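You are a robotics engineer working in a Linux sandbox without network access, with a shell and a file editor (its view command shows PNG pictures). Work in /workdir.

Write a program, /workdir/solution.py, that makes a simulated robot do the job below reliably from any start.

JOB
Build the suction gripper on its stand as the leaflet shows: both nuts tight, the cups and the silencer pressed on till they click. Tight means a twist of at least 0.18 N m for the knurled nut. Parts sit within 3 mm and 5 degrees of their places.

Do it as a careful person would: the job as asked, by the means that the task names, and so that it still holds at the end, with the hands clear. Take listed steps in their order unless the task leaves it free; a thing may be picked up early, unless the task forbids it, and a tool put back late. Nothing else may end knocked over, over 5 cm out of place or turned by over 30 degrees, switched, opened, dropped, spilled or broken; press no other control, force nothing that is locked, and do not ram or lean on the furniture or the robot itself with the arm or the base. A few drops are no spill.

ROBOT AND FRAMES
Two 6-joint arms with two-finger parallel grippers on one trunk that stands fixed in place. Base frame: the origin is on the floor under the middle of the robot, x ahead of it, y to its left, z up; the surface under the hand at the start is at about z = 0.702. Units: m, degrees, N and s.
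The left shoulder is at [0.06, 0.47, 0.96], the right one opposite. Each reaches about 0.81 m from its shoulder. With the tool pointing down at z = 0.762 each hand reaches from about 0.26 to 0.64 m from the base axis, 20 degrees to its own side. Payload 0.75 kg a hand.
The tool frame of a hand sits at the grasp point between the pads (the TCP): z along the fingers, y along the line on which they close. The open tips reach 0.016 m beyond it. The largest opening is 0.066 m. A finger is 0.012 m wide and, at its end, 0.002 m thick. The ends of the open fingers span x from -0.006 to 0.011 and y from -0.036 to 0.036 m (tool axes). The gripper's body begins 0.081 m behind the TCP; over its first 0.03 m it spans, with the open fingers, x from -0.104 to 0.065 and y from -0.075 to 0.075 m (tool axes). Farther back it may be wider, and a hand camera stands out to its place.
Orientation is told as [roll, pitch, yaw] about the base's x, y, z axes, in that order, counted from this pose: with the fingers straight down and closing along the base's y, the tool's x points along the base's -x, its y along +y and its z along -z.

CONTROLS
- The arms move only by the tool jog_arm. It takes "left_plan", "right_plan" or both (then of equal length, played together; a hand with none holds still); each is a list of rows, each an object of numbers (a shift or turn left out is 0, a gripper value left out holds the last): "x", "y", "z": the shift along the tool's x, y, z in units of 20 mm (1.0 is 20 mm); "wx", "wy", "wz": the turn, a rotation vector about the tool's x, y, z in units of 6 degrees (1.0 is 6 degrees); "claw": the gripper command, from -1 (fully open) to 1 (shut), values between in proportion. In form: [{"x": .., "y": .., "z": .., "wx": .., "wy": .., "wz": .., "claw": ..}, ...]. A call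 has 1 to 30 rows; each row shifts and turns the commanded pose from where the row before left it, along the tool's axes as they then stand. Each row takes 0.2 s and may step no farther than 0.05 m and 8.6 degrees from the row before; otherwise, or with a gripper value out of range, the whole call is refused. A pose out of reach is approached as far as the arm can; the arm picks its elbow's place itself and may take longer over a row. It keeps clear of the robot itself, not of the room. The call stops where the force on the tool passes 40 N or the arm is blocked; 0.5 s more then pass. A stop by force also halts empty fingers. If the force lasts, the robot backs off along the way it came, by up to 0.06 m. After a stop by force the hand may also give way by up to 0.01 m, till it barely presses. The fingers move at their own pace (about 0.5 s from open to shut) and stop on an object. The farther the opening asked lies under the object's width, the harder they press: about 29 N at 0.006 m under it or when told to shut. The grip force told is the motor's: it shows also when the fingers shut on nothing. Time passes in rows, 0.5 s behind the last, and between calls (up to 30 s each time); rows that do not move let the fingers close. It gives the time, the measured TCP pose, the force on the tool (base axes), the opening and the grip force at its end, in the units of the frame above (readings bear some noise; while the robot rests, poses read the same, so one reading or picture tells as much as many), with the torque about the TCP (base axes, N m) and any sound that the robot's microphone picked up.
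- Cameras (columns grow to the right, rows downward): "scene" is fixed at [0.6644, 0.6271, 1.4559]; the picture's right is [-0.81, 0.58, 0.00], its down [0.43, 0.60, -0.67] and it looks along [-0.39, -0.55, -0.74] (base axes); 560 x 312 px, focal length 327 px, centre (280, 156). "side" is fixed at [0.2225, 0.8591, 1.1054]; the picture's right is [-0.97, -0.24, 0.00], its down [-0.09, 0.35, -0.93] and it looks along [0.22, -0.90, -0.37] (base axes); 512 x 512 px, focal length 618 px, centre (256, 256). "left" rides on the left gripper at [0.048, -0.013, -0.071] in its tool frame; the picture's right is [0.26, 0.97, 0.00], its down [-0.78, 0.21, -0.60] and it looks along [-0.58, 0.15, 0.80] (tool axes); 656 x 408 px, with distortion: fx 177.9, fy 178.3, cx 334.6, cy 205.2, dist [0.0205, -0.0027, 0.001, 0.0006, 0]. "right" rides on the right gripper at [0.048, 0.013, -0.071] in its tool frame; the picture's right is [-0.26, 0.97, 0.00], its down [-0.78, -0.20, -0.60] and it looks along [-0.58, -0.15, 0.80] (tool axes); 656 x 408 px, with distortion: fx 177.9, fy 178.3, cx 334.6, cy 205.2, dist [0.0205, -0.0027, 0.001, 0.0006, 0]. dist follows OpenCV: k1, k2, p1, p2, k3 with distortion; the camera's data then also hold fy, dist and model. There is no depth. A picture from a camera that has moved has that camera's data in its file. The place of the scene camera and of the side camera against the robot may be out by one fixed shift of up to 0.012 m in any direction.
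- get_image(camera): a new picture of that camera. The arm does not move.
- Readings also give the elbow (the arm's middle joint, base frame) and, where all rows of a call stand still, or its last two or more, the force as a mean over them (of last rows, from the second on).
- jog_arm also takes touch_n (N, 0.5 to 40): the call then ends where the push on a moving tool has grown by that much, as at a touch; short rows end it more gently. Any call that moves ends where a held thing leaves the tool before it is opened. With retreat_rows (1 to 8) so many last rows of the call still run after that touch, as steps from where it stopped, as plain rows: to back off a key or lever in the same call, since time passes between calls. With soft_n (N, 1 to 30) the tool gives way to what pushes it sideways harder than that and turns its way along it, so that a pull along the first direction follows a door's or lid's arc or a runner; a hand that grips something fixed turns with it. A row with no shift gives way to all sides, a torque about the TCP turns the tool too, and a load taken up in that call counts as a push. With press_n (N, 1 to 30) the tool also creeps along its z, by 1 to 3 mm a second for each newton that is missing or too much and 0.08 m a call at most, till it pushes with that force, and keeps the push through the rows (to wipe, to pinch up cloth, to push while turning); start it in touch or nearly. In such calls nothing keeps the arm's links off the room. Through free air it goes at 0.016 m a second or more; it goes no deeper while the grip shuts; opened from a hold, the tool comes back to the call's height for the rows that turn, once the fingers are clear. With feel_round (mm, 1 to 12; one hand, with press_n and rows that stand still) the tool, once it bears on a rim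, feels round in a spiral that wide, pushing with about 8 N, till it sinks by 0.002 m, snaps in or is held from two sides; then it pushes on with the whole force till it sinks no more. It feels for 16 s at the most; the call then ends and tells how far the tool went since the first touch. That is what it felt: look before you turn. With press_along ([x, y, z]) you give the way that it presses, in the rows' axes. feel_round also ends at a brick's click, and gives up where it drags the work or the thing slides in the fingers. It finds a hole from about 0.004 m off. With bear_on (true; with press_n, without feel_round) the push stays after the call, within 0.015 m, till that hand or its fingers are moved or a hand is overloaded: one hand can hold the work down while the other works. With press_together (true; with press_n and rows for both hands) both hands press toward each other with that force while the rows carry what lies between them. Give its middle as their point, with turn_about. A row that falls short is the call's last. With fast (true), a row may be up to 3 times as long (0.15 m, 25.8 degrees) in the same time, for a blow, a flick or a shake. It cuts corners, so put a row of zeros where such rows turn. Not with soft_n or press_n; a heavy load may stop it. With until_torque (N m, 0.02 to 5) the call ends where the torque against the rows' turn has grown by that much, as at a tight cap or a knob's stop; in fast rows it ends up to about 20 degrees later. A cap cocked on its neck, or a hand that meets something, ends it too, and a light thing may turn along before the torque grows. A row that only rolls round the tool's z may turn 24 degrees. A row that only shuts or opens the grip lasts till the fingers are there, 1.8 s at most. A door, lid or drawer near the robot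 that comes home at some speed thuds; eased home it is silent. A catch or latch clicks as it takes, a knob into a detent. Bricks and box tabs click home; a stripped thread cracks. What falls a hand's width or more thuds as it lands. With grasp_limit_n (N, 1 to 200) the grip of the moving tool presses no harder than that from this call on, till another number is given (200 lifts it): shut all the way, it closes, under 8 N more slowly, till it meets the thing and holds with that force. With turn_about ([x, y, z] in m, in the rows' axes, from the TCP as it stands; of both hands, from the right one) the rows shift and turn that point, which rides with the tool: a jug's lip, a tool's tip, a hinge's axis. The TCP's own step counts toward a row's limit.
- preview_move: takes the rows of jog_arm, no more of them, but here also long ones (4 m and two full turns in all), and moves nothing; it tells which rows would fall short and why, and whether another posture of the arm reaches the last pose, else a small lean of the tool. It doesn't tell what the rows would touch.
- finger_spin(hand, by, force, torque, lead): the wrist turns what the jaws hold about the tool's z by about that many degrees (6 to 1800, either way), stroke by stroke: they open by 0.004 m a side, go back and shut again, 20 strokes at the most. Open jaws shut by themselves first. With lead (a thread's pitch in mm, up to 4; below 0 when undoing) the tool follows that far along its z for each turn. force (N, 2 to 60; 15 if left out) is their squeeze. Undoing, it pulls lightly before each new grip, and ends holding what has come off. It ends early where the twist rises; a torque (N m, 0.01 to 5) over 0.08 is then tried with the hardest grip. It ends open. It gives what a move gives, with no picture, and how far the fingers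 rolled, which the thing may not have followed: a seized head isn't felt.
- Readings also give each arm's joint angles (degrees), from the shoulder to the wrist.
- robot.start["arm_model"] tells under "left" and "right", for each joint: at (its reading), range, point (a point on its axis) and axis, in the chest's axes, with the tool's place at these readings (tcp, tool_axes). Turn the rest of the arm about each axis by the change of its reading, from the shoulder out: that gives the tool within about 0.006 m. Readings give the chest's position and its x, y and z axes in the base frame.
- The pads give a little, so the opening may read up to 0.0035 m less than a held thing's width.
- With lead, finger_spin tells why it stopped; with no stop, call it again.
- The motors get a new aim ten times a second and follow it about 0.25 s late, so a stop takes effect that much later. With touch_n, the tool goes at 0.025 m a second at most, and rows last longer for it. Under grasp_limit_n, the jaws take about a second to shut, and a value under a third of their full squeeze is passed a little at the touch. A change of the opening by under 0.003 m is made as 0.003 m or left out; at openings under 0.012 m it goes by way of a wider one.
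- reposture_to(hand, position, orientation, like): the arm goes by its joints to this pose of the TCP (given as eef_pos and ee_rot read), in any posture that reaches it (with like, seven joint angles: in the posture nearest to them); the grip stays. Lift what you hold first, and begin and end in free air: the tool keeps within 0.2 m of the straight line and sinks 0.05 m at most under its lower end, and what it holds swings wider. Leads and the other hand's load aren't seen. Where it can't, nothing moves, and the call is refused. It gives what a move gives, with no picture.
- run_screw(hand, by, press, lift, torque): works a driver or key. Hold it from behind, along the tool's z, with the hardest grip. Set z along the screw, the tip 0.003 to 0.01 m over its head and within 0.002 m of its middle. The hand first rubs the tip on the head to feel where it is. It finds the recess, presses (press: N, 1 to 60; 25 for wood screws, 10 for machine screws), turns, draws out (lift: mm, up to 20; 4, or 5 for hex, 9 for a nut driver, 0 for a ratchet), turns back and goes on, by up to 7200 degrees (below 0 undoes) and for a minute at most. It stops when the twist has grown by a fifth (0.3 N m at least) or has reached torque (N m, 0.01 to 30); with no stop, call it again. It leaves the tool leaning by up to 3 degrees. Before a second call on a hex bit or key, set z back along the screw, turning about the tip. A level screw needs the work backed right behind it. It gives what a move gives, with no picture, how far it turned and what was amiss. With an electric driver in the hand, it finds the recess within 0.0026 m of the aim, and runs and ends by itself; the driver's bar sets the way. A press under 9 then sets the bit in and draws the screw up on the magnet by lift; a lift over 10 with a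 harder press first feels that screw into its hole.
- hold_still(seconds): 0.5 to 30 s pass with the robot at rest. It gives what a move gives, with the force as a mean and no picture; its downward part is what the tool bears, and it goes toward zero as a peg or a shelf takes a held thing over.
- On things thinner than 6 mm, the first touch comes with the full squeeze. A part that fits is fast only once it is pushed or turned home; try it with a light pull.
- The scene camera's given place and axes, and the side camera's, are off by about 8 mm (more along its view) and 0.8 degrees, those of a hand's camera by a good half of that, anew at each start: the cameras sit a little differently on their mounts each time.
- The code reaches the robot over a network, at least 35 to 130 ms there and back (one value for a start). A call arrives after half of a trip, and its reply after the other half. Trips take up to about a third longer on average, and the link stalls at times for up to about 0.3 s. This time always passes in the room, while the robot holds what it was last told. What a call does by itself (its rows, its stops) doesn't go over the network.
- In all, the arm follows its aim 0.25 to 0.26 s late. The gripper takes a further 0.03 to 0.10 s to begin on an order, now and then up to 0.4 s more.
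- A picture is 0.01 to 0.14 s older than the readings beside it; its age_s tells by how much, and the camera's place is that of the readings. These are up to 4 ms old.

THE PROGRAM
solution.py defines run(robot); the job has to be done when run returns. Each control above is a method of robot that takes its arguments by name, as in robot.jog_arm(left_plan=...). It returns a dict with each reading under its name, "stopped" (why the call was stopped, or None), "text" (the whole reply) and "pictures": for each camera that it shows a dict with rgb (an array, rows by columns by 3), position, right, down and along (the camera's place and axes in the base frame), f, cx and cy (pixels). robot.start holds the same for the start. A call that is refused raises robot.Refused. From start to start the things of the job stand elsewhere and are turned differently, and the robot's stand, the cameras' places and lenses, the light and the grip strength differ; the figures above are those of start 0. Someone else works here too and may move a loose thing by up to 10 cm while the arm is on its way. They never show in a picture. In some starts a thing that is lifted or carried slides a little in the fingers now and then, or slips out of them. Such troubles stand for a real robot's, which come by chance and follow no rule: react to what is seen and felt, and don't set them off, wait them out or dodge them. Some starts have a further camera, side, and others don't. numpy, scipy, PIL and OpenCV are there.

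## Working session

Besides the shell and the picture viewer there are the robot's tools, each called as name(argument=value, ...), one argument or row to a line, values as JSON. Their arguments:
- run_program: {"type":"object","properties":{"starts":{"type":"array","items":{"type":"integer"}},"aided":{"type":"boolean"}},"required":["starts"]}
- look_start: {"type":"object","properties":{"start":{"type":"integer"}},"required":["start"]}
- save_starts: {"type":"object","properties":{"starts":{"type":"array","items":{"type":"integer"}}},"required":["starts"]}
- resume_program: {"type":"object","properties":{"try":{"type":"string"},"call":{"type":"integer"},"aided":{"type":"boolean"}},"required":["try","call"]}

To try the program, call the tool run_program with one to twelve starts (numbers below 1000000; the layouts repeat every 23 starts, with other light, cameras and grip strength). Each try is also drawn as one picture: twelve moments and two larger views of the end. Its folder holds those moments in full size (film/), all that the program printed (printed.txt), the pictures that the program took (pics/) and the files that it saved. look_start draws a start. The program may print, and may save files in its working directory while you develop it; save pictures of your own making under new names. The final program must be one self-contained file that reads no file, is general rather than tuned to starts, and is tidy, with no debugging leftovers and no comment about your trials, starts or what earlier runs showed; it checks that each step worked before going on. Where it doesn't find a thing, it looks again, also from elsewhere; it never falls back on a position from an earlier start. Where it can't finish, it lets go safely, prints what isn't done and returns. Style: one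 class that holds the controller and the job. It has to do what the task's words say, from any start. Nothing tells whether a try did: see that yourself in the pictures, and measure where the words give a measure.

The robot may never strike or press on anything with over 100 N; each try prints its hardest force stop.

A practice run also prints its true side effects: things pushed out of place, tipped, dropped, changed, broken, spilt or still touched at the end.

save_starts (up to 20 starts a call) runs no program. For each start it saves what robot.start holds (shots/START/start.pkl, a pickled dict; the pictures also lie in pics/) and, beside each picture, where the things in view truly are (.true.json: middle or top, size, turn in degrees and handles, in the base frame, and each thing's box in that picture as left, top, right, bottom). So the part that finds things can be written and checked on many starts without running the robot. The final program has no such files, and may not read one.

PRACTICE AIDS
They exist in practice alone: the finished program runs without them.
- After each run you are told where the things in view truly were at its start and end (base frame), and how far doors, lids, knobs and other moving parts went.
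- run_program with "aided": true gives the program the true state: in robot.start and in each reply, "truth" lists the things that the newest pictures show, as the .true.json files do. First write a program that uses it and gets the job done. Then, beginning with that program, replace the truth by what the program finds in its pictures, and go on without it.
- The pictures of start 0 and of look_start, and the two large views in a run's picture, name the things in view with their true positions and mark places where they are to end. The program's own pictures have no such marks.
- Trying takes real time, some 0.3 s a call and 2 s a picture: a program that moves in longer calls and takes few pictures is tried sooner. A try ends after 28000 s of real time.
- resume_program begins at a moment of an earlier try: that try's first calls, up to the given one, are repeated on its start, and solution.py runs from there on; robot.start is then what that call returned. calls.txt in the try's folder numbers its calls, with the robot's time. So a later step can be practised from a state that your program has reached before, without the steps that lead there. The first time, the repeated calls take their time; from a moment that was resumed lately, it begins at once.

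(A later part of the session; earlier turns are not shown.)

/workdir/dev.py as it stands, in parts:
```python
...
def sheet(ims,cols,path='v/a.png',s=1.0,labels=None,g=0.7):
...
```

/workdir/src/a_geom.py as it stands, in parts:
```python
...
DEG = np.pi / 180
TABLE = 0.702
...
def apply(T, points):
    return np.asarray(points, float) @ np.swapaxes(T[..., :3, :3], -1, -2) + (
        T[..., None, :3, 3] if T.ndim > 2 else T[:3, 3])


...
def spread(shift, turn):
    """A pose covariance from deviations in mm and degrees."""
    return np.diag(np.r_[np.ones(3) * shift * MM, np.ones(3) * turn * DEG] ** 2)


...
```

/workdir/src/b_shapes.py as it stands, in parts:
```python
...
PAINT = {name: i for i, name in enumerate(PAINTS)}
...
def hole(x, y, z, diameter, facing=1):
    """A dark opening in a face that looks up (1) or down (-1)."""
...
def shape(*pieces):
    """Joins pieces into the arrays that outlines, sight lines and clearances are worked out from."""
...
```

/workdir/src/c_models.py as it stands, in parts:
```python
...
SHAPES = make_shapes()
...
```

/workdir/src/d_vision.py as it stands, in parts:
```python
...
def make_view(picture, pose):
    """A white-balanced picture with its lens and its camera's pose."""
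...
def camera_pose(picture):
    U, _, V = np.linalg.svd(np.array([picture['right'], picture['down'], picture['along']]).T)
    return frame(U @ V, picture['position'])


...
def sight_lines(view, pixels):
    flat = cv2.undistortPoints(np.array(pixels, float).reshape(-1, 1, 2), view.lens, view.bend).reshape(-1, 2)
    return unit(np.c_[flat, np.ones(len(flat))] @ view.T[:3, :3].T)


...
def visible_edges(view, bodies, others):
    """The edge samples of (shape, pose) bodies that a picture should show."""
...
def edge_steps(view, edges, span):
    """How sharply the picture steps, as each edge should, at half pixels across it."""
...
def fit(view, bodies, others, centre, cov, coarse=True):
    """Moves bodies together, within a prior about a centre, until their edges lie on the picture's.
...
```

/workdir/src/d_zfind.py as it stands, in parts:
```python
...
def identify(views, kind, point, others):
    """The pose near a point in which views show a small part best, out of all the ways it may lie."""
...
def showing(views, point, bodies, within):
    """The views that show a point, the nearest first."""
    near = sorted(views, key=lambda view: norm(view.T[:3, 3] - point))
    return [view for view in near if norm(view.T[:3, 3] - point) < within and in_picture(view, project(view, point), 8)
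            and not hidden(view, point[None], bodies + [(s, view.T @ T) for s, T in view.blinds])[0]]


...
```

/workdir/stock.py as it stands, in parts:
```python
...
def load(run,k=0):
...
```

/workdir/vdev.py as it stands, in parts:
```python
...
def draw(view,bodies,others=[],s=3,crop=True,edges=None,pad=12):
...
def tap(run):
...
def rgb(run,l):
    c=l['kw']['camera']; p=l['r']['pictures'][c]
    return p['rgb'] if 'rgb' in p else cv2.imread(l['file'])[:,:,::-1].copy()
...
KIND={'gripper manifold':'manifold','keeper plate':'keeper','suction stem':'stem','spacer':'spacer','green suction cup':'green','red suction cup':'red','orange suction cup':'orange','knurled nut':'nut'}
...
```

View /workdir/start0/pics/000_scene.png

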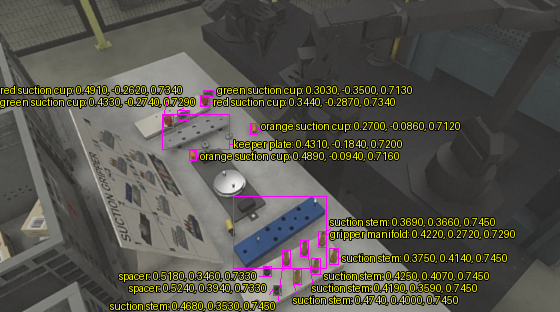

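```bash
cd /workdir; ls runs; ls v | head -50; cat lg.sh; cat pics.py; cat vdev.py | head -40; W=200 ./lg.sh 018_start3 | head -60
```

```text
003_start0
004_start0
004_start19
004_start4
005_start0
005_start8
006_start0
006_start1
006_start10
006_start11
006_start2
006_start3
006_start4
006_start5
006_start6
006_start7
006_start8
006_start9
007_start0
007_start4
007_start7
007_start9
008_start4
009_start0
009_start9
010_start4
011_start1
011_start10
011_start2
011_start25
011_start32
011_start4
011_start9
012_start1
012_start2
012_start32
012_start4
013_start9
014_start10
014_start7
014_start9
015_start10
015_start9
016_start10
016_start14
016_start3
017_start10
017_start14
017_start3
018_start3
a.png
b.png
c.png
m0.png
m1.png
m2.png
m3.png
#!/bin/bash
# lg.sh RUN [from-pattern] : condensed log
sed -n "/${2:-== seat}/,\$p" /workdir/runs/$1/log.txt | sed 's/np.float64//g; s/  */ /g; s/\[ /[/g; s/ \]/]/g' | cut -c1-${W:-190}
# pics.py "[('RUN',[calls]),...],crop=(x0,y0,x1,y1),s=,cols=" : sheet of the pictures at or after these calls
from vdev import *
def P(items,crop=(200,60,460,300),s=1.4,cols=4):
    ims=[];lab=[]
    for run,ns in items:
        G=[l for l in tap(run)[1] if l['name']=='get_image']
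        for n in ns:
            l=G[n] if n<0 else next(l for l in G if l['n']>=n); ims.append(rgb(run,l)[crop[1]:crop[3],crop[0]:crop[2]]); lab.append(f"{run[-2:]} {l['n']}")
    sheet(ims,cols,s=s,labels=lab,g=.8)
eval('P('+sys.argv[1]+')')
import os,sys,time,pickle,glob,json
os.environ.setdefault('OMP_NUM_THREADS','1'); os.environ.setdefault('OPENBLAS_NUM_THREADS','1')
for f in sorted(glob.glob('/workdir/src/[a-e]_*.py')): exec(compile(open(f).read(),f,'exec'))
from dev import sheet,log,gam,truth,loadpic
np.set_printoptions(suppress=True,linewidth=220,precision=2)
def rpose(r,h):
    a=np.array(r[h+'_ee_rot'])*DEG; return frame(spin(2,a[2])@spin(1,a[1])@spin(0,a[0])@np.diag([-1.,1,-1]),r[h+'_eef_pos'])
def draw(view,bodies,others=[],s=3,crop=True,edges=None,pad=12):
    e=edges or visible_edges(view,bodies,others)
    im=np.clip(view.rgb*190,0,255).astype(np.uint8)
    lo,hi=np.zeros(2,int),np.array(im.shape[1::-1])
    if crop and len(e.pixels): lo=np.maximum(e.pixels.min(0)-pad,0).astype(int); hi=np.minimum(e.pixels.max(0)+pad,hi).astype(int)
    if s>20: s=s/max(hi-lo)
    im=cv2.resize(im[lo[1]:hi[1],lo[0]:hi[0]],None,fx=s,fy=s,interpolation=cv2.INTER_CUBIC)
    for i,u in enumerate(e.pixels):
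        ok=e.found[i] if hasattr(e,'found') else True
        cv2.circle(im,tuple(np.rint(((u-lo+.5)*s-.5)*8).astype(int)),8,(0,255,0) if ok else (255,0,255),-1,cv2.LINE_AA,3)
    return im
def blinds(mount,w):
    return [(FINGERS[s],inverse(mount)@frame(None,(0,s*w/2,0))) for s in(1,-1)]
def mounts(L):
    out={}
    for h in('left','right'):
        its=[l for l in L if l['kind']=='pic' and l['tag']=='claw' and l['h']==h and l['r'][h+'_grip_width']>0.02]
        M0=inverse(rpose(its[0]['r'],h))@camera_pose(its[0]['pic']); M=M0; cov=spread(4,.4)
        for l in its:
            v=make_view(l['pic'],M); w=l['r'][h+'_grip_width']
            r=fit(v,[(FINGERS[s],frame(None,(0,s*w/2,0))) for s in(1,-1)],[],M[:3,3],cov)
            if r.share>.8: M=inverse(r.motion)@M; cov=r.cov*1.5
        out[h]=M
    return out
SC=np.array([1e3]*3+[1/DEG]*3)
for f in ['']: exec(compile(''.join(open(f).read() for f in sorted(glob.glob('/workdir/src/[f-y]_*.py'))),'cls','exec'))
def tap(run):
    f=open(f'/workdir/runs/{run}/tap.pkl','rb'); first=pickle.load(f); L=[]
    if isinstance(first,tuple): return first
    try:
        while True: L.append(pickle.load(f))
    except (EOFError,pickle.UnpicklingError): pass
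    files=sorted((f for f in glob.glob(f'/workdir/runs/{run}/pics/*.png') if not os.path.basename(f).startswith('000_')),key=lambda f:int(os.path.basename(f).split('_')[0]))
== seat 12 green call 536 t 862 cpu 1
 seek green stage 0 [353.12 -9.8 713.68]
 #538 right [342.38 0.63 777.16]
 manifold 0.91/106 q0.71 [1. -0.6 -0.3 0.1 -0.1 -0.4]
 #540 right [349.65 -10.52 772.07]
 manifold 0.98/249 q0.83 [-0.1 -0.2 0.7 0. -0.1 -0.4]
 #542 right [339.99 -22.79 777.11]
 manifold 0.93/388 q0.82 [0. -0.3 -0.1 0. -0. -0.4]
 green hint 0.69 [350. -12. 719.] 3 True q 0.67 m 233 [352.54 -10.78 715.01] tilt 86
 found green [352.54 -10.78 715.01] axis [-0.45 -0.89 0.06] q 0.67
 nut hint 0.20 [498. 68. 719.] 1 False q 0.19 m 14 [494.6 70.33 713.87] tilt 50
 nut hint 0.19 [466. 40. 752.] 2 False q 0.12 m 19 [464.66 32.41 753.25] tilt 41
 nut hint 0.17 [450. 24. 766.] 2 False q 0.06 m 10 [444.67 9.13 763.4] tilt 51
 nut hint 0.17 [434. 12. 782.] 2 False q 0.06 m 12 [426.04 11.95 785.7] tilt 39
 nut hint 0.12 [462. 20. 752.] 2 False q 0.06 m 7 [466.92 10.91 736.02] tilt 41
 nut hint 0.12 [322. 116. 782.] 1 False q 0.17 m 13 [318.34 123.35 783.26] tilt 91
 nut hint 0.12 [454. 32. 740.] 2 False q 0.08 m 16 [445.22 19.05 739.66] tilt 50
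 nut hint 0.12 [310. 48. 752.] 1 False q 0.20 m 15 [313.19 37.5 737.39] tilt 60
 nut hint 0.11 [314. 152. 766.] 1 False q 0.25 m 19 [310.09 147.76 771.69] tilt 91
 #544 right [306.7 129.17 828.59]
 manifold 0.89/207 q0.76 [0.6 -0.1 0.2 0. -0.1 0.]
 #546 right [312. 117.92 821.18]
 manifold 0.95/42 q0.81 [1.1 -0.2 0.2 -0. -0.2 -0.1]
 #548 right [328.52 117.38 817.78]
 closer q -0.09 m -29 [308.77 145.68 781.94] tilt 100
 nut hint 0.11 [462. -8. 752.] 2 False q 0.32 m 63 [464.61 -0.3 746.49] tilt 71
 #550 right [464.75 -3.91 814.11]
 manifold 0.89/441 q0.83 [-1. -0.4 -0.2 -0.1 0.2 -0.4]
 SHORT path 3
 #552 right [455.65 2.53 806.55]
 manifold 0.88/439 q0.76 [-0.2 -0.5 0.4 -0.1 -0.1 -0.3]
 #554 right [426. 5.05 792.47]
 manifold 0.93/445 q0.78 [-0.3 -0.3 0.1 0.1 -0. -0.4]
 closer q -0.04 m -13 [471.03 -9.18 755.94] tilt 97
 route green [352.54 -10.78 715.01] 4.4 right beta -60 h 17 seat
 #557 right [350.54 -35.24 772.08]
 manifold 0.90/239 q0.72 [-0.6 -0.2 -0.7 -0.1 0.1 -0.3]
 green 0.97/89 q0.71 [-0. -0.3 0.1 -0.8 0.4 0.2]
 #560 right [351.47 -23.17 751.05]
 manifold 0.91/161 q0.59 [-0.1 -0.2 -0.1 0.2 -0. -0.1]
 green 0.97/87 q0.71 [0.2 0.2 -0.1 0.2 -0.1 0.]
 shut green miss [-0.21 -0.18 0.31 0.14 0.05 -0.04] w 18.3 5.6
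 #569 right [350.61 -12.03 774.67]
 green 0.63/39 q0.44 [0.4 -0.4 -0.1 0.3 -0. -0.]
 manifold 0.88/71 q0.71 [-0.1 -0.1 0.5 0.2 0. -0.2]
 route green held 7.1 right beta -41 h 17 (array([358.9 , -233.84, 712.31]), array([-0.5 , 0.86, 0.05]))
 #571 right [344.41 -215.03 766.47]
 green 0.69/44 q0.60 [0.1 -0.4 -0.4 -0.4 -0.2 -0.2]
 #573 right [344.72 -217.09 730.77]
 green 0.67/43 q0.58 [-0.2 0.1 0. 0. -0.1 -0.2]
 put green [-2.12 1.16 0.33 0.3 0.54 -0.1]
 #577 right [338.12 -198.66 764.04]
 green 0.98/90 q0.87 [-4.4 -3.7 -0.1 1. 0.7 -0.1]
 seek green stage 0 [344.9 -221.95 713.77]
 #579 right [344.02 -219.05 776.73]
 #581 right [342.52 -209.26 773.21]
 manifold 0.95/59 q0.70 [0.1 -0.6 -0.7 -0. 0.1 -0.1]
 #583 right [361.46 -227.75 768.34]
 green hint 0.69 [342. -220. 710.] 3 True q 0.69 m 265 [344.24 -222.43 712.75] tilt 87
 found green [344.24 -222.43 712.75] axis [-0.5 0.87 0.05] q 0.69
```

```bash
cd /workdir; W=220 ./lg.sh 018_start3 | grep -v 'hint\|closer\|manifold 0\|^ #' | tail -50; python3 - <<'E'
from vdev import *
s,L=tap('018_start3')
print(L[-1]['r']['text'])
print(s['text'][-1500:])
E
```

```text
 green 0.74/45 q0.55 [-0.3 -0. 0.7 0.4 0.2 -0.]
 green BAD 0.61/39 q0.54 [-0.2 -0.2 0.4 -1.3 0.6 -0.]
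 green 0.66/48 q0.58 [-0.9 -2.3 3.5 -6.6 3.1 -0.3]
 hover [-4.85 -4.95 13.63 -6.57 2.86 -0.74]
 RUB green 0 [7.59 -6.32 6.6 -0.83 -0.36 -1.82]
 green 0.90/65 q0.70 [0.3 -0.2 0.4 -0.7 -0.1 0.5]
 pushed [8.05 -7.72 6.04 -1.92 -0.82 -1.2] [-1.9, -2.4, 1.1] []
 press 6 [7.71 -2.61 12.88 0.8 -0.68 -1.4] [4.9, 1.2, 11.5] w 21.4 []
 press 12 [7.56 -3.05 12.61 0.6 -0.66 -1.39] [-2.1, -3.9, 17.2] w 21.4 []
 press 18 [7.62 -2.66 12.45 0.2 -0.58 -1.33] [0.8, 0.6, 22.7] w 21.4 []
 press 24 [5.86 -6.13 5.12 -0.43 -0.07 -1.68] [5.7, 2.7, 24.1] w 20.8 []
Traceback (most recent call last):
 File "solution.py", line 1769, in run
 try: experiment(tap)
 ~~~~~~~~~~^^^^^
 File "solution.py", line 1804, in experiment
 try: steps(b,k,k+1)
 ~~~~~^^^^^^^^^
 File "solution.py", line 1790, in steps
 stamp(b, 'seat %d %s' % (k, seat.kind)); save(b, 'ck%d_%d.pkl' % (k, b.robot.n)); b.fill(seat)
 ~~~~~~^^^^^^
 File "solution.py", line 1730, in fill
 self.advance(seat)
 ~~~~~~~~~~~~^^^^^^
 File "solution.py", line 1708, in advance
 if self.carry(self.current, seat):
 ~~~~~~~~~~^^^^^^^^^^^^^^^^^^^^
 File "solution.py", line 1500, in carry
 self.mount(leg.arm, seat)
 ~~~~~~~~~~^^^^^^^^^^^^^^^
 File "solution.py", line 1584, in mount
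 self.press(arm, self.over(arm, seat, 0), self.where(arm.held)[:3, 3])
 ~~~~~~~~~~^^^^^^^^^^^^^^^^^^^^^^^^^^^^^^^^^^^^^^^^^^^^^^^^^^^^^^^^^^^
 File "solution.py", line 1565, in press
 done = self.push(arm, q, point, [-UP * force * share for share in (0.7, 0.85, 1, 1, 1)])
 File "solution.py", line 1067, in push
 return self.jog(arm, rows + list(rows[-1] + np.array(forces) @ J / STIFFNESS))
 ~~~~~~~~^^^^^^^^^^^^^^^^^^^^^^^^^^^^^^^^^^^^^^^^^^^^^^^^^^^^^^^^^^^^^^^
 File "solution.py", line 999, in jog
 self.read(self.robot.jog_arm(**{arm.name + '_plan': rows}, **options))
 ~~~~~~~~~~~~~~~~~~^^^^^^^^^^^^^^^^^^^^^^^^^^^^^^^^^^^^^^^^^
 File "solution.py", line 1761, in call
 r = getattr(s._r, name)(**kw); s.n += 1
Refused: row 11 steps farther than a row can; nothing moved

time_s: 1026.3
left_eef_pos: [0.2782, 0.4455, 0.9834]
left_ee_rot: [-1.3, -1.1, -2.5]
left_wrist_force: [-0.5, -0.2, 0.1]
left_mean force: [0.24, -0.39, -0.05]
left_moment: [-0.02, -0.01, 0.0]
left_grip_width: 0.0338
left_grip_force: 0.1
left_joint angles: [5.2, -25.5, 0.0, 129.7, 1.3, 74.7, 2.3]
left_elbow: [-0.0149, 0.477, 1.256]
right_eef_pos: [0.5358, 0.0473, 0.8323]
right_ee_rot: [-4.1, 54.8, -114.6]
right_wrist_force: [5.7, 2.7, 24.1]
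right_mean force: [5.85, 2.41, 23.97]
right_moment: [0.23, -0.06, -0.12]
right_grip_width: 0.0208
right_grip_force: 26.9
right_joint angles: [40.8, 57.0, 0.0, 58.0, 61.4, 27.4, 106.3]
right_elbow: [0.275, -0.2839, 1.073]
right joints allow a turn about the tool's z of: [70.0, -280.0]
chest position: [-0.0005, -0.0001, 0.96]
chest axes: [[1.0, 0.0, 0.0004], [0.0, 1.0, 0.0001], [-0.0004, -0.0001, 1.0]]
taken
```

```bash
cd /workdir; cat ed.py; python3 - <<'E'
from vdev import *
s,L=tap('018_start3')
print(s['arm_model']['right'])
G=[l for l in L if l['name']=='get_image']
print([(t['name'],t['centre'],t.get('tilt')) for t in G[-1]['r'].get('truth',[])])
print(G[-1]['r'].get('truth',[])[:2])
E
sed -n 40,80p vdev.py
```

```text
def sub(p,*pairs):
    p='/workdir/'+p; s=open(p).read()
    for a,b in pairs:
        if isinstance(a,tuple): i=s.index(a[0]); j=s.index(a[1],i) if a[1] else len(s); s=s[:i]+b+s[j:]
        else:
            assert a in s,(p,a); s=s.replace(a,b)
    open(p,'w').write(s)
{'at': [55.33, 32.29, 0.0, 53.98, 0.18, 95.16, 54.92], 'range': [[-175.0, 175.0], [-104.0, 70.0], [0.0, 0.0], [2.0, 178.0], [-175.0, 175.0], [-105.0, 126.0], [-175.0, 175.0]], 'point': [[0.06, -0.47, -0.0481], [0.06, -0.47, 0.0], [0.06, -0.47, 0.0], [0.1798, -0.2968, 0.2218], [0.2933, -0.1327, 0.2348], [0.3501, -0.0506, 0.2413], [0.3483, -0.0525, 0.1366]], 'axis': [[0.0, 0.0, 1.0], [-0.8224, 0.5689, 0.0], [0.0, 0.0, 0.0], [-0.8224, 0.5689, 0.0], [0.5676, 0.8207, 0.0651], [-0.8226, 0.5687, 0.0032], [-0.0168, -0.0187, -0.9997]], 'slides': [False, False, False, False, False, False, False], 'tcp': [0.3468, -0.0543, 0.0417], 'tool_axes': [[-0.9999, -0.0065, 0.0161], [-0.0068, 0.9998, -0.0186], [-0.016, -0.0187, -0.9997]]}
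[('gripper manifold', [0.505, 0.0, 0.759], 0), ('keeper plate', [0.505, 0.02, 0.772], 0), ('suction stem', [0.487, -0.03, 0.773], 0), ('suction stem', [0.521, -0.03, 0.773], 0), ('suction stem', [0.523, 0.069, 0.773], 0), ('suction stem', [0.488, 0.07, 0.773], 0), ('suction stem', [0.522, 0.02, 0.773], 0), ('suction stem', [0.488, 0.02, 0.773], 0), ('spacer', [0.504, -0.07, 0.761], 0), ('spacer', [0.505, 0.11, 0.761], 0), ('green suction cup', [0.53, 0.064, 0.83], 3), ('green suction cup', [0.551, -0.16, 0.718], 180), ('red suction cup', [0.394, -0.082, 0.718], 0), ('red suction cup', [0.316, -0.087, 0.718], 0), ('orange suction cup', [0.441, -0.105, 0.716], 64), ('orange suction cup', [0.355, -0.14, 0.712], 87)]
[{'name': 'gripper manifold', 'centre': [0.505, 0.0, 0.759], 'size': [0.25, 0.056, 0.054], 'yaw': -91.0, 'tilt': 0, 'foot_top_z': [0.732, 0.786]}, {'name': 'keeper plate', 'centre': [0.505, 0.02, 0.772], 'size': [0.21, 0.056, 0.008], 'yaw': 90.0, 'tilt': 0, 'foot_top_z': [0.768, 0.776]}]
    files=sorted((f for f in glob.glob(f'/workdir/runs/{run}/pics/*.png') if not os.path.basename(f).startswith('000_')),key=lambda f:int(os.path.basename(f).split('_')[0]))
    G=[l for l in L if l['name']=='get_image']
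    for l,f in zip(G,files[len(files)-len(G):] if len(files)>=len(G) else files): l['file']=f
    return first,L
def rgb(run,l):
    c=l['kw']['camera']; p=l['r']['pictures'][c]
    return p['rgb'] if 'rgb' in p else cv2.imread(l['file'])[:,:,::-1].copy()
def pics(run,tag=None): return [(list(l['r']['pictures'].values())[0]) for l in tap(run)[1] if l['name']=='get_image' and (tag is None or l['tag'] in tag)]
KIND={'gripper manifold':'manifold','keeper plate':'keeper','suction stem':'stem','spacer':'spacer','green suction cup':'green','red suction cup':'red','orange suction cup':'orange','knurled nut':'nut'}
def tpose(t):
    k=KIND[t['name']]; c=np.array(t['centre']); R=spin(2,t['yaw']*DEG)
    if k in('manifold','keeper','stem','spacer') and t['tilt']<3: c[2]=t['foot_top_z'][0]; return frame(R,c-R@[.02*(k=='manifold'),0,0])
def replay(run,each=None):
    st,L=tap(run); b=GripperBuilder(Record(start=st)); arms={a.name:a for a in b.arms}; views=[]
    for a in b.arms: b.calibrate(b.snap(a,st['pictures'][a.name]))
    for t in st['truth']:
        if KIND[t['name']] in('manifold','keeper'): b.add(KIND[t['name']],tpose(t),spread(np.array([.4,.4,.2]),np.array([.02,.02,.3])))
    def see(a,p,tag):
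        v=b.snap(a,p); b.calibrate(v); v.res=[b.track(v,t) for t in b.things]; v.q=a.q; v.reading=a.reading; v.width=a.width; v.tag=tag
        if tag!='claw': views.append(v)
    for a in b.arms: see(a,st['pictures'][a.name],'start')
    for l in L:
        if l['name']=='get_image': h=l['kw']['camera']; see(arms[h],l['r']['pictures'][h],l['tag'])
        else: b.read(l['r'])
    for v in views:
        a=v.arm; a.q,a.reading,a.width,a.play=v.q,v.reading,v.width,np.zeros(6); b.aim(v)
    return b,views
def ortho(v,z,x0,x1,y0,y1,res):
    X,Y=np.meshgrid(np.arange(x1,x0,-res),np.arange(y1,y0,-res),indexing='ij'); P=np.stack([X,Y,0*X+z],-1); uv=project(v,P)
    return np.clip(sample(v.rgb,uv)*190*in_picture(v,uv)[...,None],0,255).astype(np.uint8)
def mosaic(V,z,x0,x1,y0,y1,res):
    X,Y=np.meshgrid(np.arange(x1,x0,-res),np.arange(y1,y0,-res),indexing='ij'); P=np.stack([X,Y,0*X+z],-1); best=np.full(X.shape,9.); out=np.zeros(X.shape+(3,),np.float32)
    for v in V:
        uv=project(v,P); S=P[::4,::4]; hid=hidden(v,S.reshape(-1,3),[(s,v.T@T) for s,T in v.blinds]).reshape(S.shape[:2])
        hid=cv2.resize(cv2.dilate(hid.astype(np.uint8),np.ones((3,3))),X.shape[::-1])>0
        d=norm(P-v.T[:3,3])**2/(v.T[2,3]-z)+9*(hid|~in_picture(v,uv)); m=d<best; out[m]=sample(v.rgb,uv)[m]; best[m]=d[m]
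    return np.clip(out*200,0,255).astype(np.uint8)
```

```bash
cd /workdir; python3 pics.py "[('018_start3',[569,595,600,604,606,608,610,-1])],crop=(200,60,460,300),s=1.5,cols=4"
```

```text
(no output)
```

View /workdir/v/a.png

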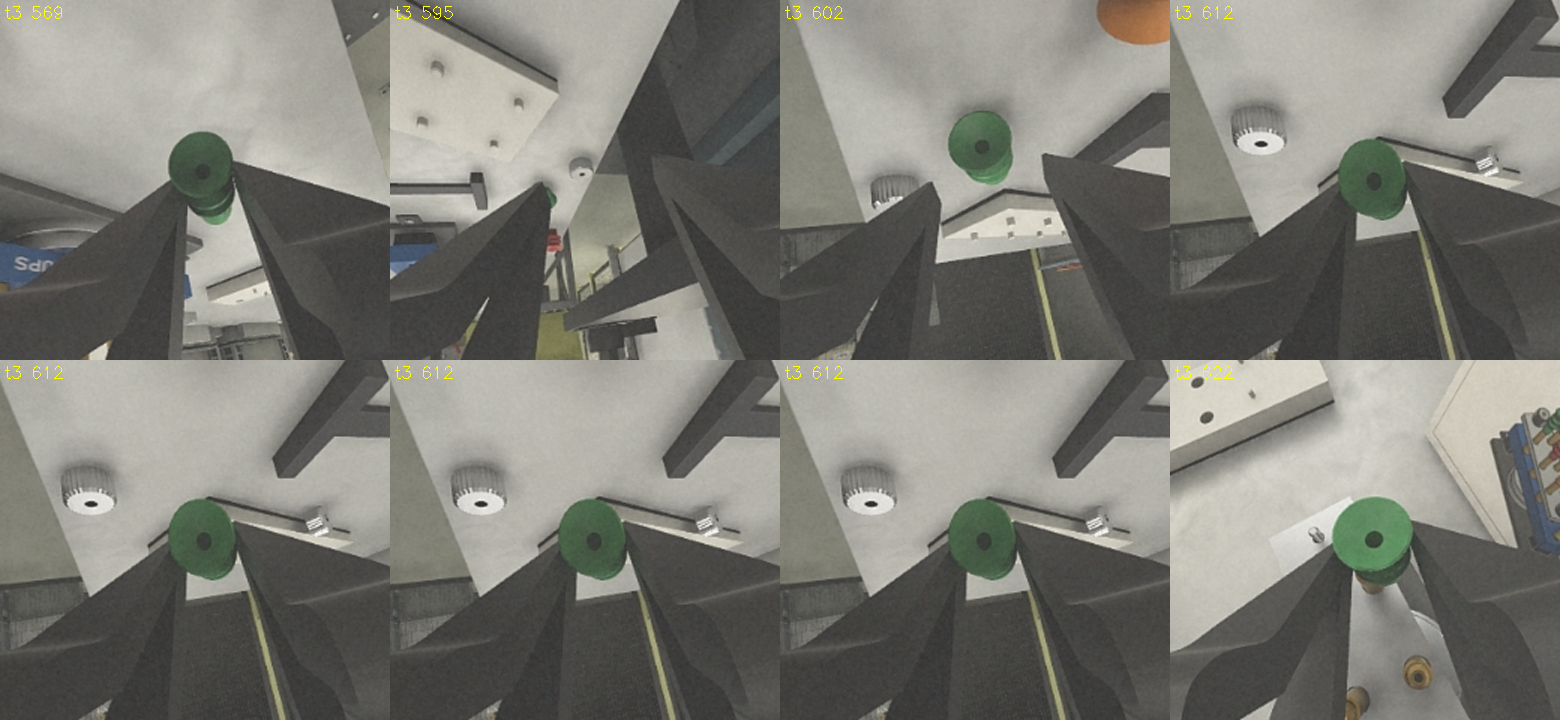

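```bash
cd /workdir; cat /tmp/hole.py; cat stock.py
```

```text
import sys; sys.path.insert(0,'/workdir')
from stock import *
for run,items in (('017_start3',[('red',(.394,-.082)),('red',(.316,-.087)),('green',(.551,-.16))]),('017_start14',[('red',(.389,-.281)),('orange',(.496,-.508))])):
    b,V=load(run)
    for kind,xy in items:
        p=np.r_[xy,.72]; some=showing(V,p,[],.25)[:5]; f=identify(some,kind,p,[]); lip,paint=CUPS[kind][1:]
        res=[]
        for z in (22,24,26,28,30,32):
            for d in (3.5,4.5,5.5,6.5):
                s=SHAPES[kind]; s2=shape(hole(0,0,z,d)); m=0
                for v in some:
                    g=fit(v,[(s,f.T)],[],apply(f.T,s.centre),spread(1.5,1.5)); T=g.motion@f.T
                    h=fit(v,[(s2,T)],[],apply(T,s2.holes[0,:3]),spread(.02,.02),False) if False else None
                    e=visible_edges(v,[(Record(**{**vars(s),'holes':s2.holes,'cones':s.cones[:0],'rims':s.rims[:1],'flanks':s.flanks[:0]}),T)],[])
                    if len(e.points): st=edge_steps(v,e,1); m+=np.minimum(st[:,st.shape[1]//2],20).mean()
                res.append((round(float(m),1),z,d))
        print(kind,'q %.2f'%f.quality,'tilt %.0f'%(np.arccos(f.T[2,2])/DEG),sorted(res)[::-1][:5])
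# offline take_stock on the views of a logged try:  python3 stock.py RUN [k]
from vdev import *
def load(run,k=0):
    st,L=tap(run); f=sorted(glob.glob(f'/workdir/runs/{run}/stock_*.pkl'),key=lambda f:int(f.split('_')[-1][:-4]))[k]
    b=GripperBuilder.__new__(GripperBuilder); vars(b).update(pickle.load(open(f,'rb'))); b.robot=None
    for t in b.things: t.shape=SHAPES[t.kind]
    for v in b._views:
        l=[l for l in L if l['n']==v.n]
        p=dict(l[0]['r']['pictures'][v.arm.name],rgb=rgb(run,l[0])) if l and l[0]['name']=='get_image' else st['pictures'][v.arm.name]
        v.rgb=make_view(p,None).rgb; v.blinds=[(s,inverse(v.arm.mount)@T) for s,T in fingers(v.width)]
    b.circle=lambda point,*a,**k: (print('      (circle)'),showing(b._views,point,[],0.35)[:3])[1]
    return b,b._views
if __name__=='__main__':
    b,V=load(sys.argv[1],int(sys.argv[2]) if len(sys.argv)>2 else 0); t=time.time(); b.take_stock(V); print('missing',[t.kind for t in b.things if t.lost],'cpu',time.time()-t)
```

```bash
cd /workdir; cat > /tmp/hole.py <<'E'
import sys; sys.path.insert(0,'/workdir')
from vdev import *
# direct look: zoomed cups with the axis drawn (ticks at z=32,28,24,20)
st,L=tap('018_start3')
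ims=[]
for n,kind in ((602,'green'),(622,'green')):
    l=[l for l in L if l['n']==n][0]; p=dict(l['r']['pictures']['right'],rgb=rgb('018_start3',l)); v=make_view(p,camera_pose(p))
    hue,sat,val=cv2.split(cv2.cvtColor(v.rgb.astype(np.float32),cv2.COLOR_RGB2HSV)); m=(abs(hue-131)<15)&(sat>.2); m[:, :250]=0; m[:,420:]=0
    yy,xx=np.nonzero(m); way=sight_lines(v,[xx.mean(),yy.mean()])[0]; dist=12e-3*178/np.sqrt(m.sum()/np.pi)*1.1
    global TABLE; TABLE=0
    f=identify([v],kind,v.T[:3,3]+way*dist,[]); print(f.quality,dist,f.T[:3,2])
    res=[]; s=SHAPES[kind]
    for z in np.arange(20,33,1.):
        for d in np.arange(3.5,7,.5):
            h=np.array(hole(0,0,z,d).holes)
            e=visible_edges(v,[(Record(**{**vars(s),'holes':h,'cones':s.cones[:1],'rims':s.rims[:1],'flanks':s.flanks[:0]}),f.T)],[])
            if len(e.points): st_=edge_steps(v,e,1); res.append((round(float(np.minimum(st_[:,st_.shape[1]//2],20).mean()),1),z,d))
    print(sorted(res)[::-1][:6])
    im=draw(v,[(s,f.T)],s=500,pad=6); ims.append(im)
sheet(ims,2,s=1)
E
python3 /tmp/hole.py
```

```text
0.5816598 0.10703010026726323 [-0.4   0.91  0.12]
[(4.1, np.float64(28.0), np.float64(6.0)), (4.0, np.float64(28.0), np.float64(5.5)), (3.8, np.float64(27.0), np.float64(6.0)), (3.3, np.float64(27.0), np.float64(6.5)), (3.3, np.float64(27.0), np.float64(5.5)), (3.0, np.float64(28.0), np.float64(6.5))]
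0.49162698 0.0870454297006308 [ 0.19  0.44 -0.88]
[(2.7, np.float64(32.0), np.float64(6.5)), (2.7, np.float64(32.0), np.float64(6.0)), (2.7, np.float64(32.0), np.float64(5.5)), (2.7, np.float64(32.0), np.float64(5.0)), (2.7, np.float64(32.0), np.float64(4.5)), (2.7, np.float64(32.0), np.float64(4.0))]
```

```bash
cd /workdir; cat > /tmp/hole.py <<'E'
import sys; sys.path.insert(0,'/workdir')
from stock import *
for run in ('017_start3','017_start14','017_start10'):
    b,V=load(run); st,L=tap(run); seen={}
    for l in L[:140]:
        for t in l['r'].get('truth') or []:
            if 'cup' in t['name'] and t['tilt']<100: seen.setdefault((t['name'],round(t['centre'][0],2),round(t['centre'][1],2)),t)
    for t in seen.values():
        kind=KIND[t['name']]; p=np.array(t['centre']); some=showing(V,p,[],.22)[:5]
        if len(some)<2: continue
        f=identify(some,kind,p,[]); s=SHAPES[kind]; Ts=[fit(v,[(s,f.T)],[],apply(f.T,s.centre),spread(1.2,1.2)).motion@f.T for v in some]
        res=[]
        for z in np.arange(20,33,1.):
            for d in np.arange(4,9,.5):
                h=np.array(hole(0,0,z,d).holes); m=0
                for v,T in zip(some,Ts):
                    e=visible_edges(v,[(Record(**{**vars(s),'holes':h,'cones':s.cones[:1],'rims':s.rims[:1],'flanks':s.flanks[:0]}),T)],[])
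                    k=e.paints==PAINT['hole']
                    if k.sum()>3: x=edge_steps(v,e,1); m+=np.minimum(x[k,x.shape[1]//2],20).mean()
                res.append((round(float(m),1),float(z),float(d)))
        print(kind,len(some),'q %.2f'%f.quality,'tilt %.0f'%(np.arccos(f.T[2,2])/DEG),t['tilt'],sorted(res)[::-1][:4],flush=True)
E
timeout 500 python3 /tmp/hole.py
```

```text
green 3 q 0.65 tilt 85 87 [(7.1, 27.0, 5.5), (7.0, 27.0, 6.0), (6.9, 28.0, 5.5), (6.9, 28.0, 5.0)]
red 5 q 0.80 tilt 0 0 [(48.0, 27.0, 5.5), (47.7, 27.0, 6.0), (38.2, 27.0, 5.0), (36.9, 27.0, 6.5)]
orange 5 q 0.82 tilt 63 64 [(10.1, 28.0, 4.5), (9.9, 28.0, 4.0), (9.3, 28.0, 5.0), (8.8, 27.0, 6.0)]
orange 5 q 0.64 tilt 88 87 [(8.3, 27.0, 5.0), (8.2, 27.0, 5.5), (8.1, 27.0, 4.5), (7.7, 27.0, 6.0)]
orange 5 q -0.10 tilt 146 87 [(0.0, 32.0, 8.5), (0.0, 32.0, 8.0), (0.0, 32.0, 7.5), (0.0, 32.0, 7.0)]
orange 3 q -0.14 tilt 23 86 [(1.9, 23.0, 5.5), (1.8, 23.0, 5.0), (1.7, 23.0, 6.0), (1.6, 24.0, 4.0)]
orange 2 q -0.22 tilt 90 86 [(0.0, 32.0, 8.5), (0.0, 32.0, 8.0), (0.0, 32.0, 7.5), (0.0, 32.0, 7.0)]
green 2 q -0.14 tilt 35 87 [(0.6, 25.0, 8.5), (0.6, 24.0, 8.5), (0.5, 26.0, 8.5), (0.3, 29.0, 8.5)]
red 5 q -0.20 tilt 11 0 [(1.7, 32.0, 4.5), (1.7, 32.0, 4.0), (1.5, 32.0, 5.0), (1.1, 32.0, 5.5)]
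red 5 q -0.17 tilt 10 0 [(9.2, 20.0, 4.0), (9.1, 21.0, 4.0), (9.0, 21.0, 4.5), (8.4, 22.0, 5.0)]
orange 3 q -0.08 tilt 140 87 [(0.0, 32.0, 8.5), (0.0, 32.0, 8.0), (0.0, 32.0, 7.5), (0.0, 32.0, 7.0)]
orange 2 q 0.08 tilt 25 87 [(5.1, 21.0, 4.0), (5.1, 20.0, 4.0), (4.6, 20.0, 4.5), (4.4, 22.0, 4.0)]
red 5 q -0.18 tilt 10 1 [(14.2, 20.0, 4.0), (13.9, 21.0, 4.0), (13.3, 21.0, 4.5), (13.1, 20.0, 4.5)]
red 5 q -0.24 tilt 50 4 [(0.5, 26.0, 4.5), (0.5, 26.0, 4.0), (0.5, 22.0, 4.0), (0.5, 20.0, 4.0)]
red 5 q 0.07 tilt 27 0 [(8.9, 32.0, 5.5), (8.7, 32.0, 5.0), (8.6, 31.0, 5.5), (8.3, 31.0, 5.0)]
red 5 q 0.76 tilt 0 0 [(42.4, 27.0, 5.5), (41.0, 27.0, 6.0), (34.1, 27.0, 5.0), (31.0, 26.0, 5.5)]
red 2 q 0.68 tilt 1 0 [(14.9, 27.0, 5.5), (14.1, 27.0, 6.0), (12.4, 27.0, 5.0), (11.7, 28.0, 5.5)]
orange 5 q 0.64 tilt 88 87 [(0.0, 32.0, 8.5), (0.0, 32.0, 8.0), (0.0, 32.0, 7.5), (0.0, 32.0, 7.0)]
```

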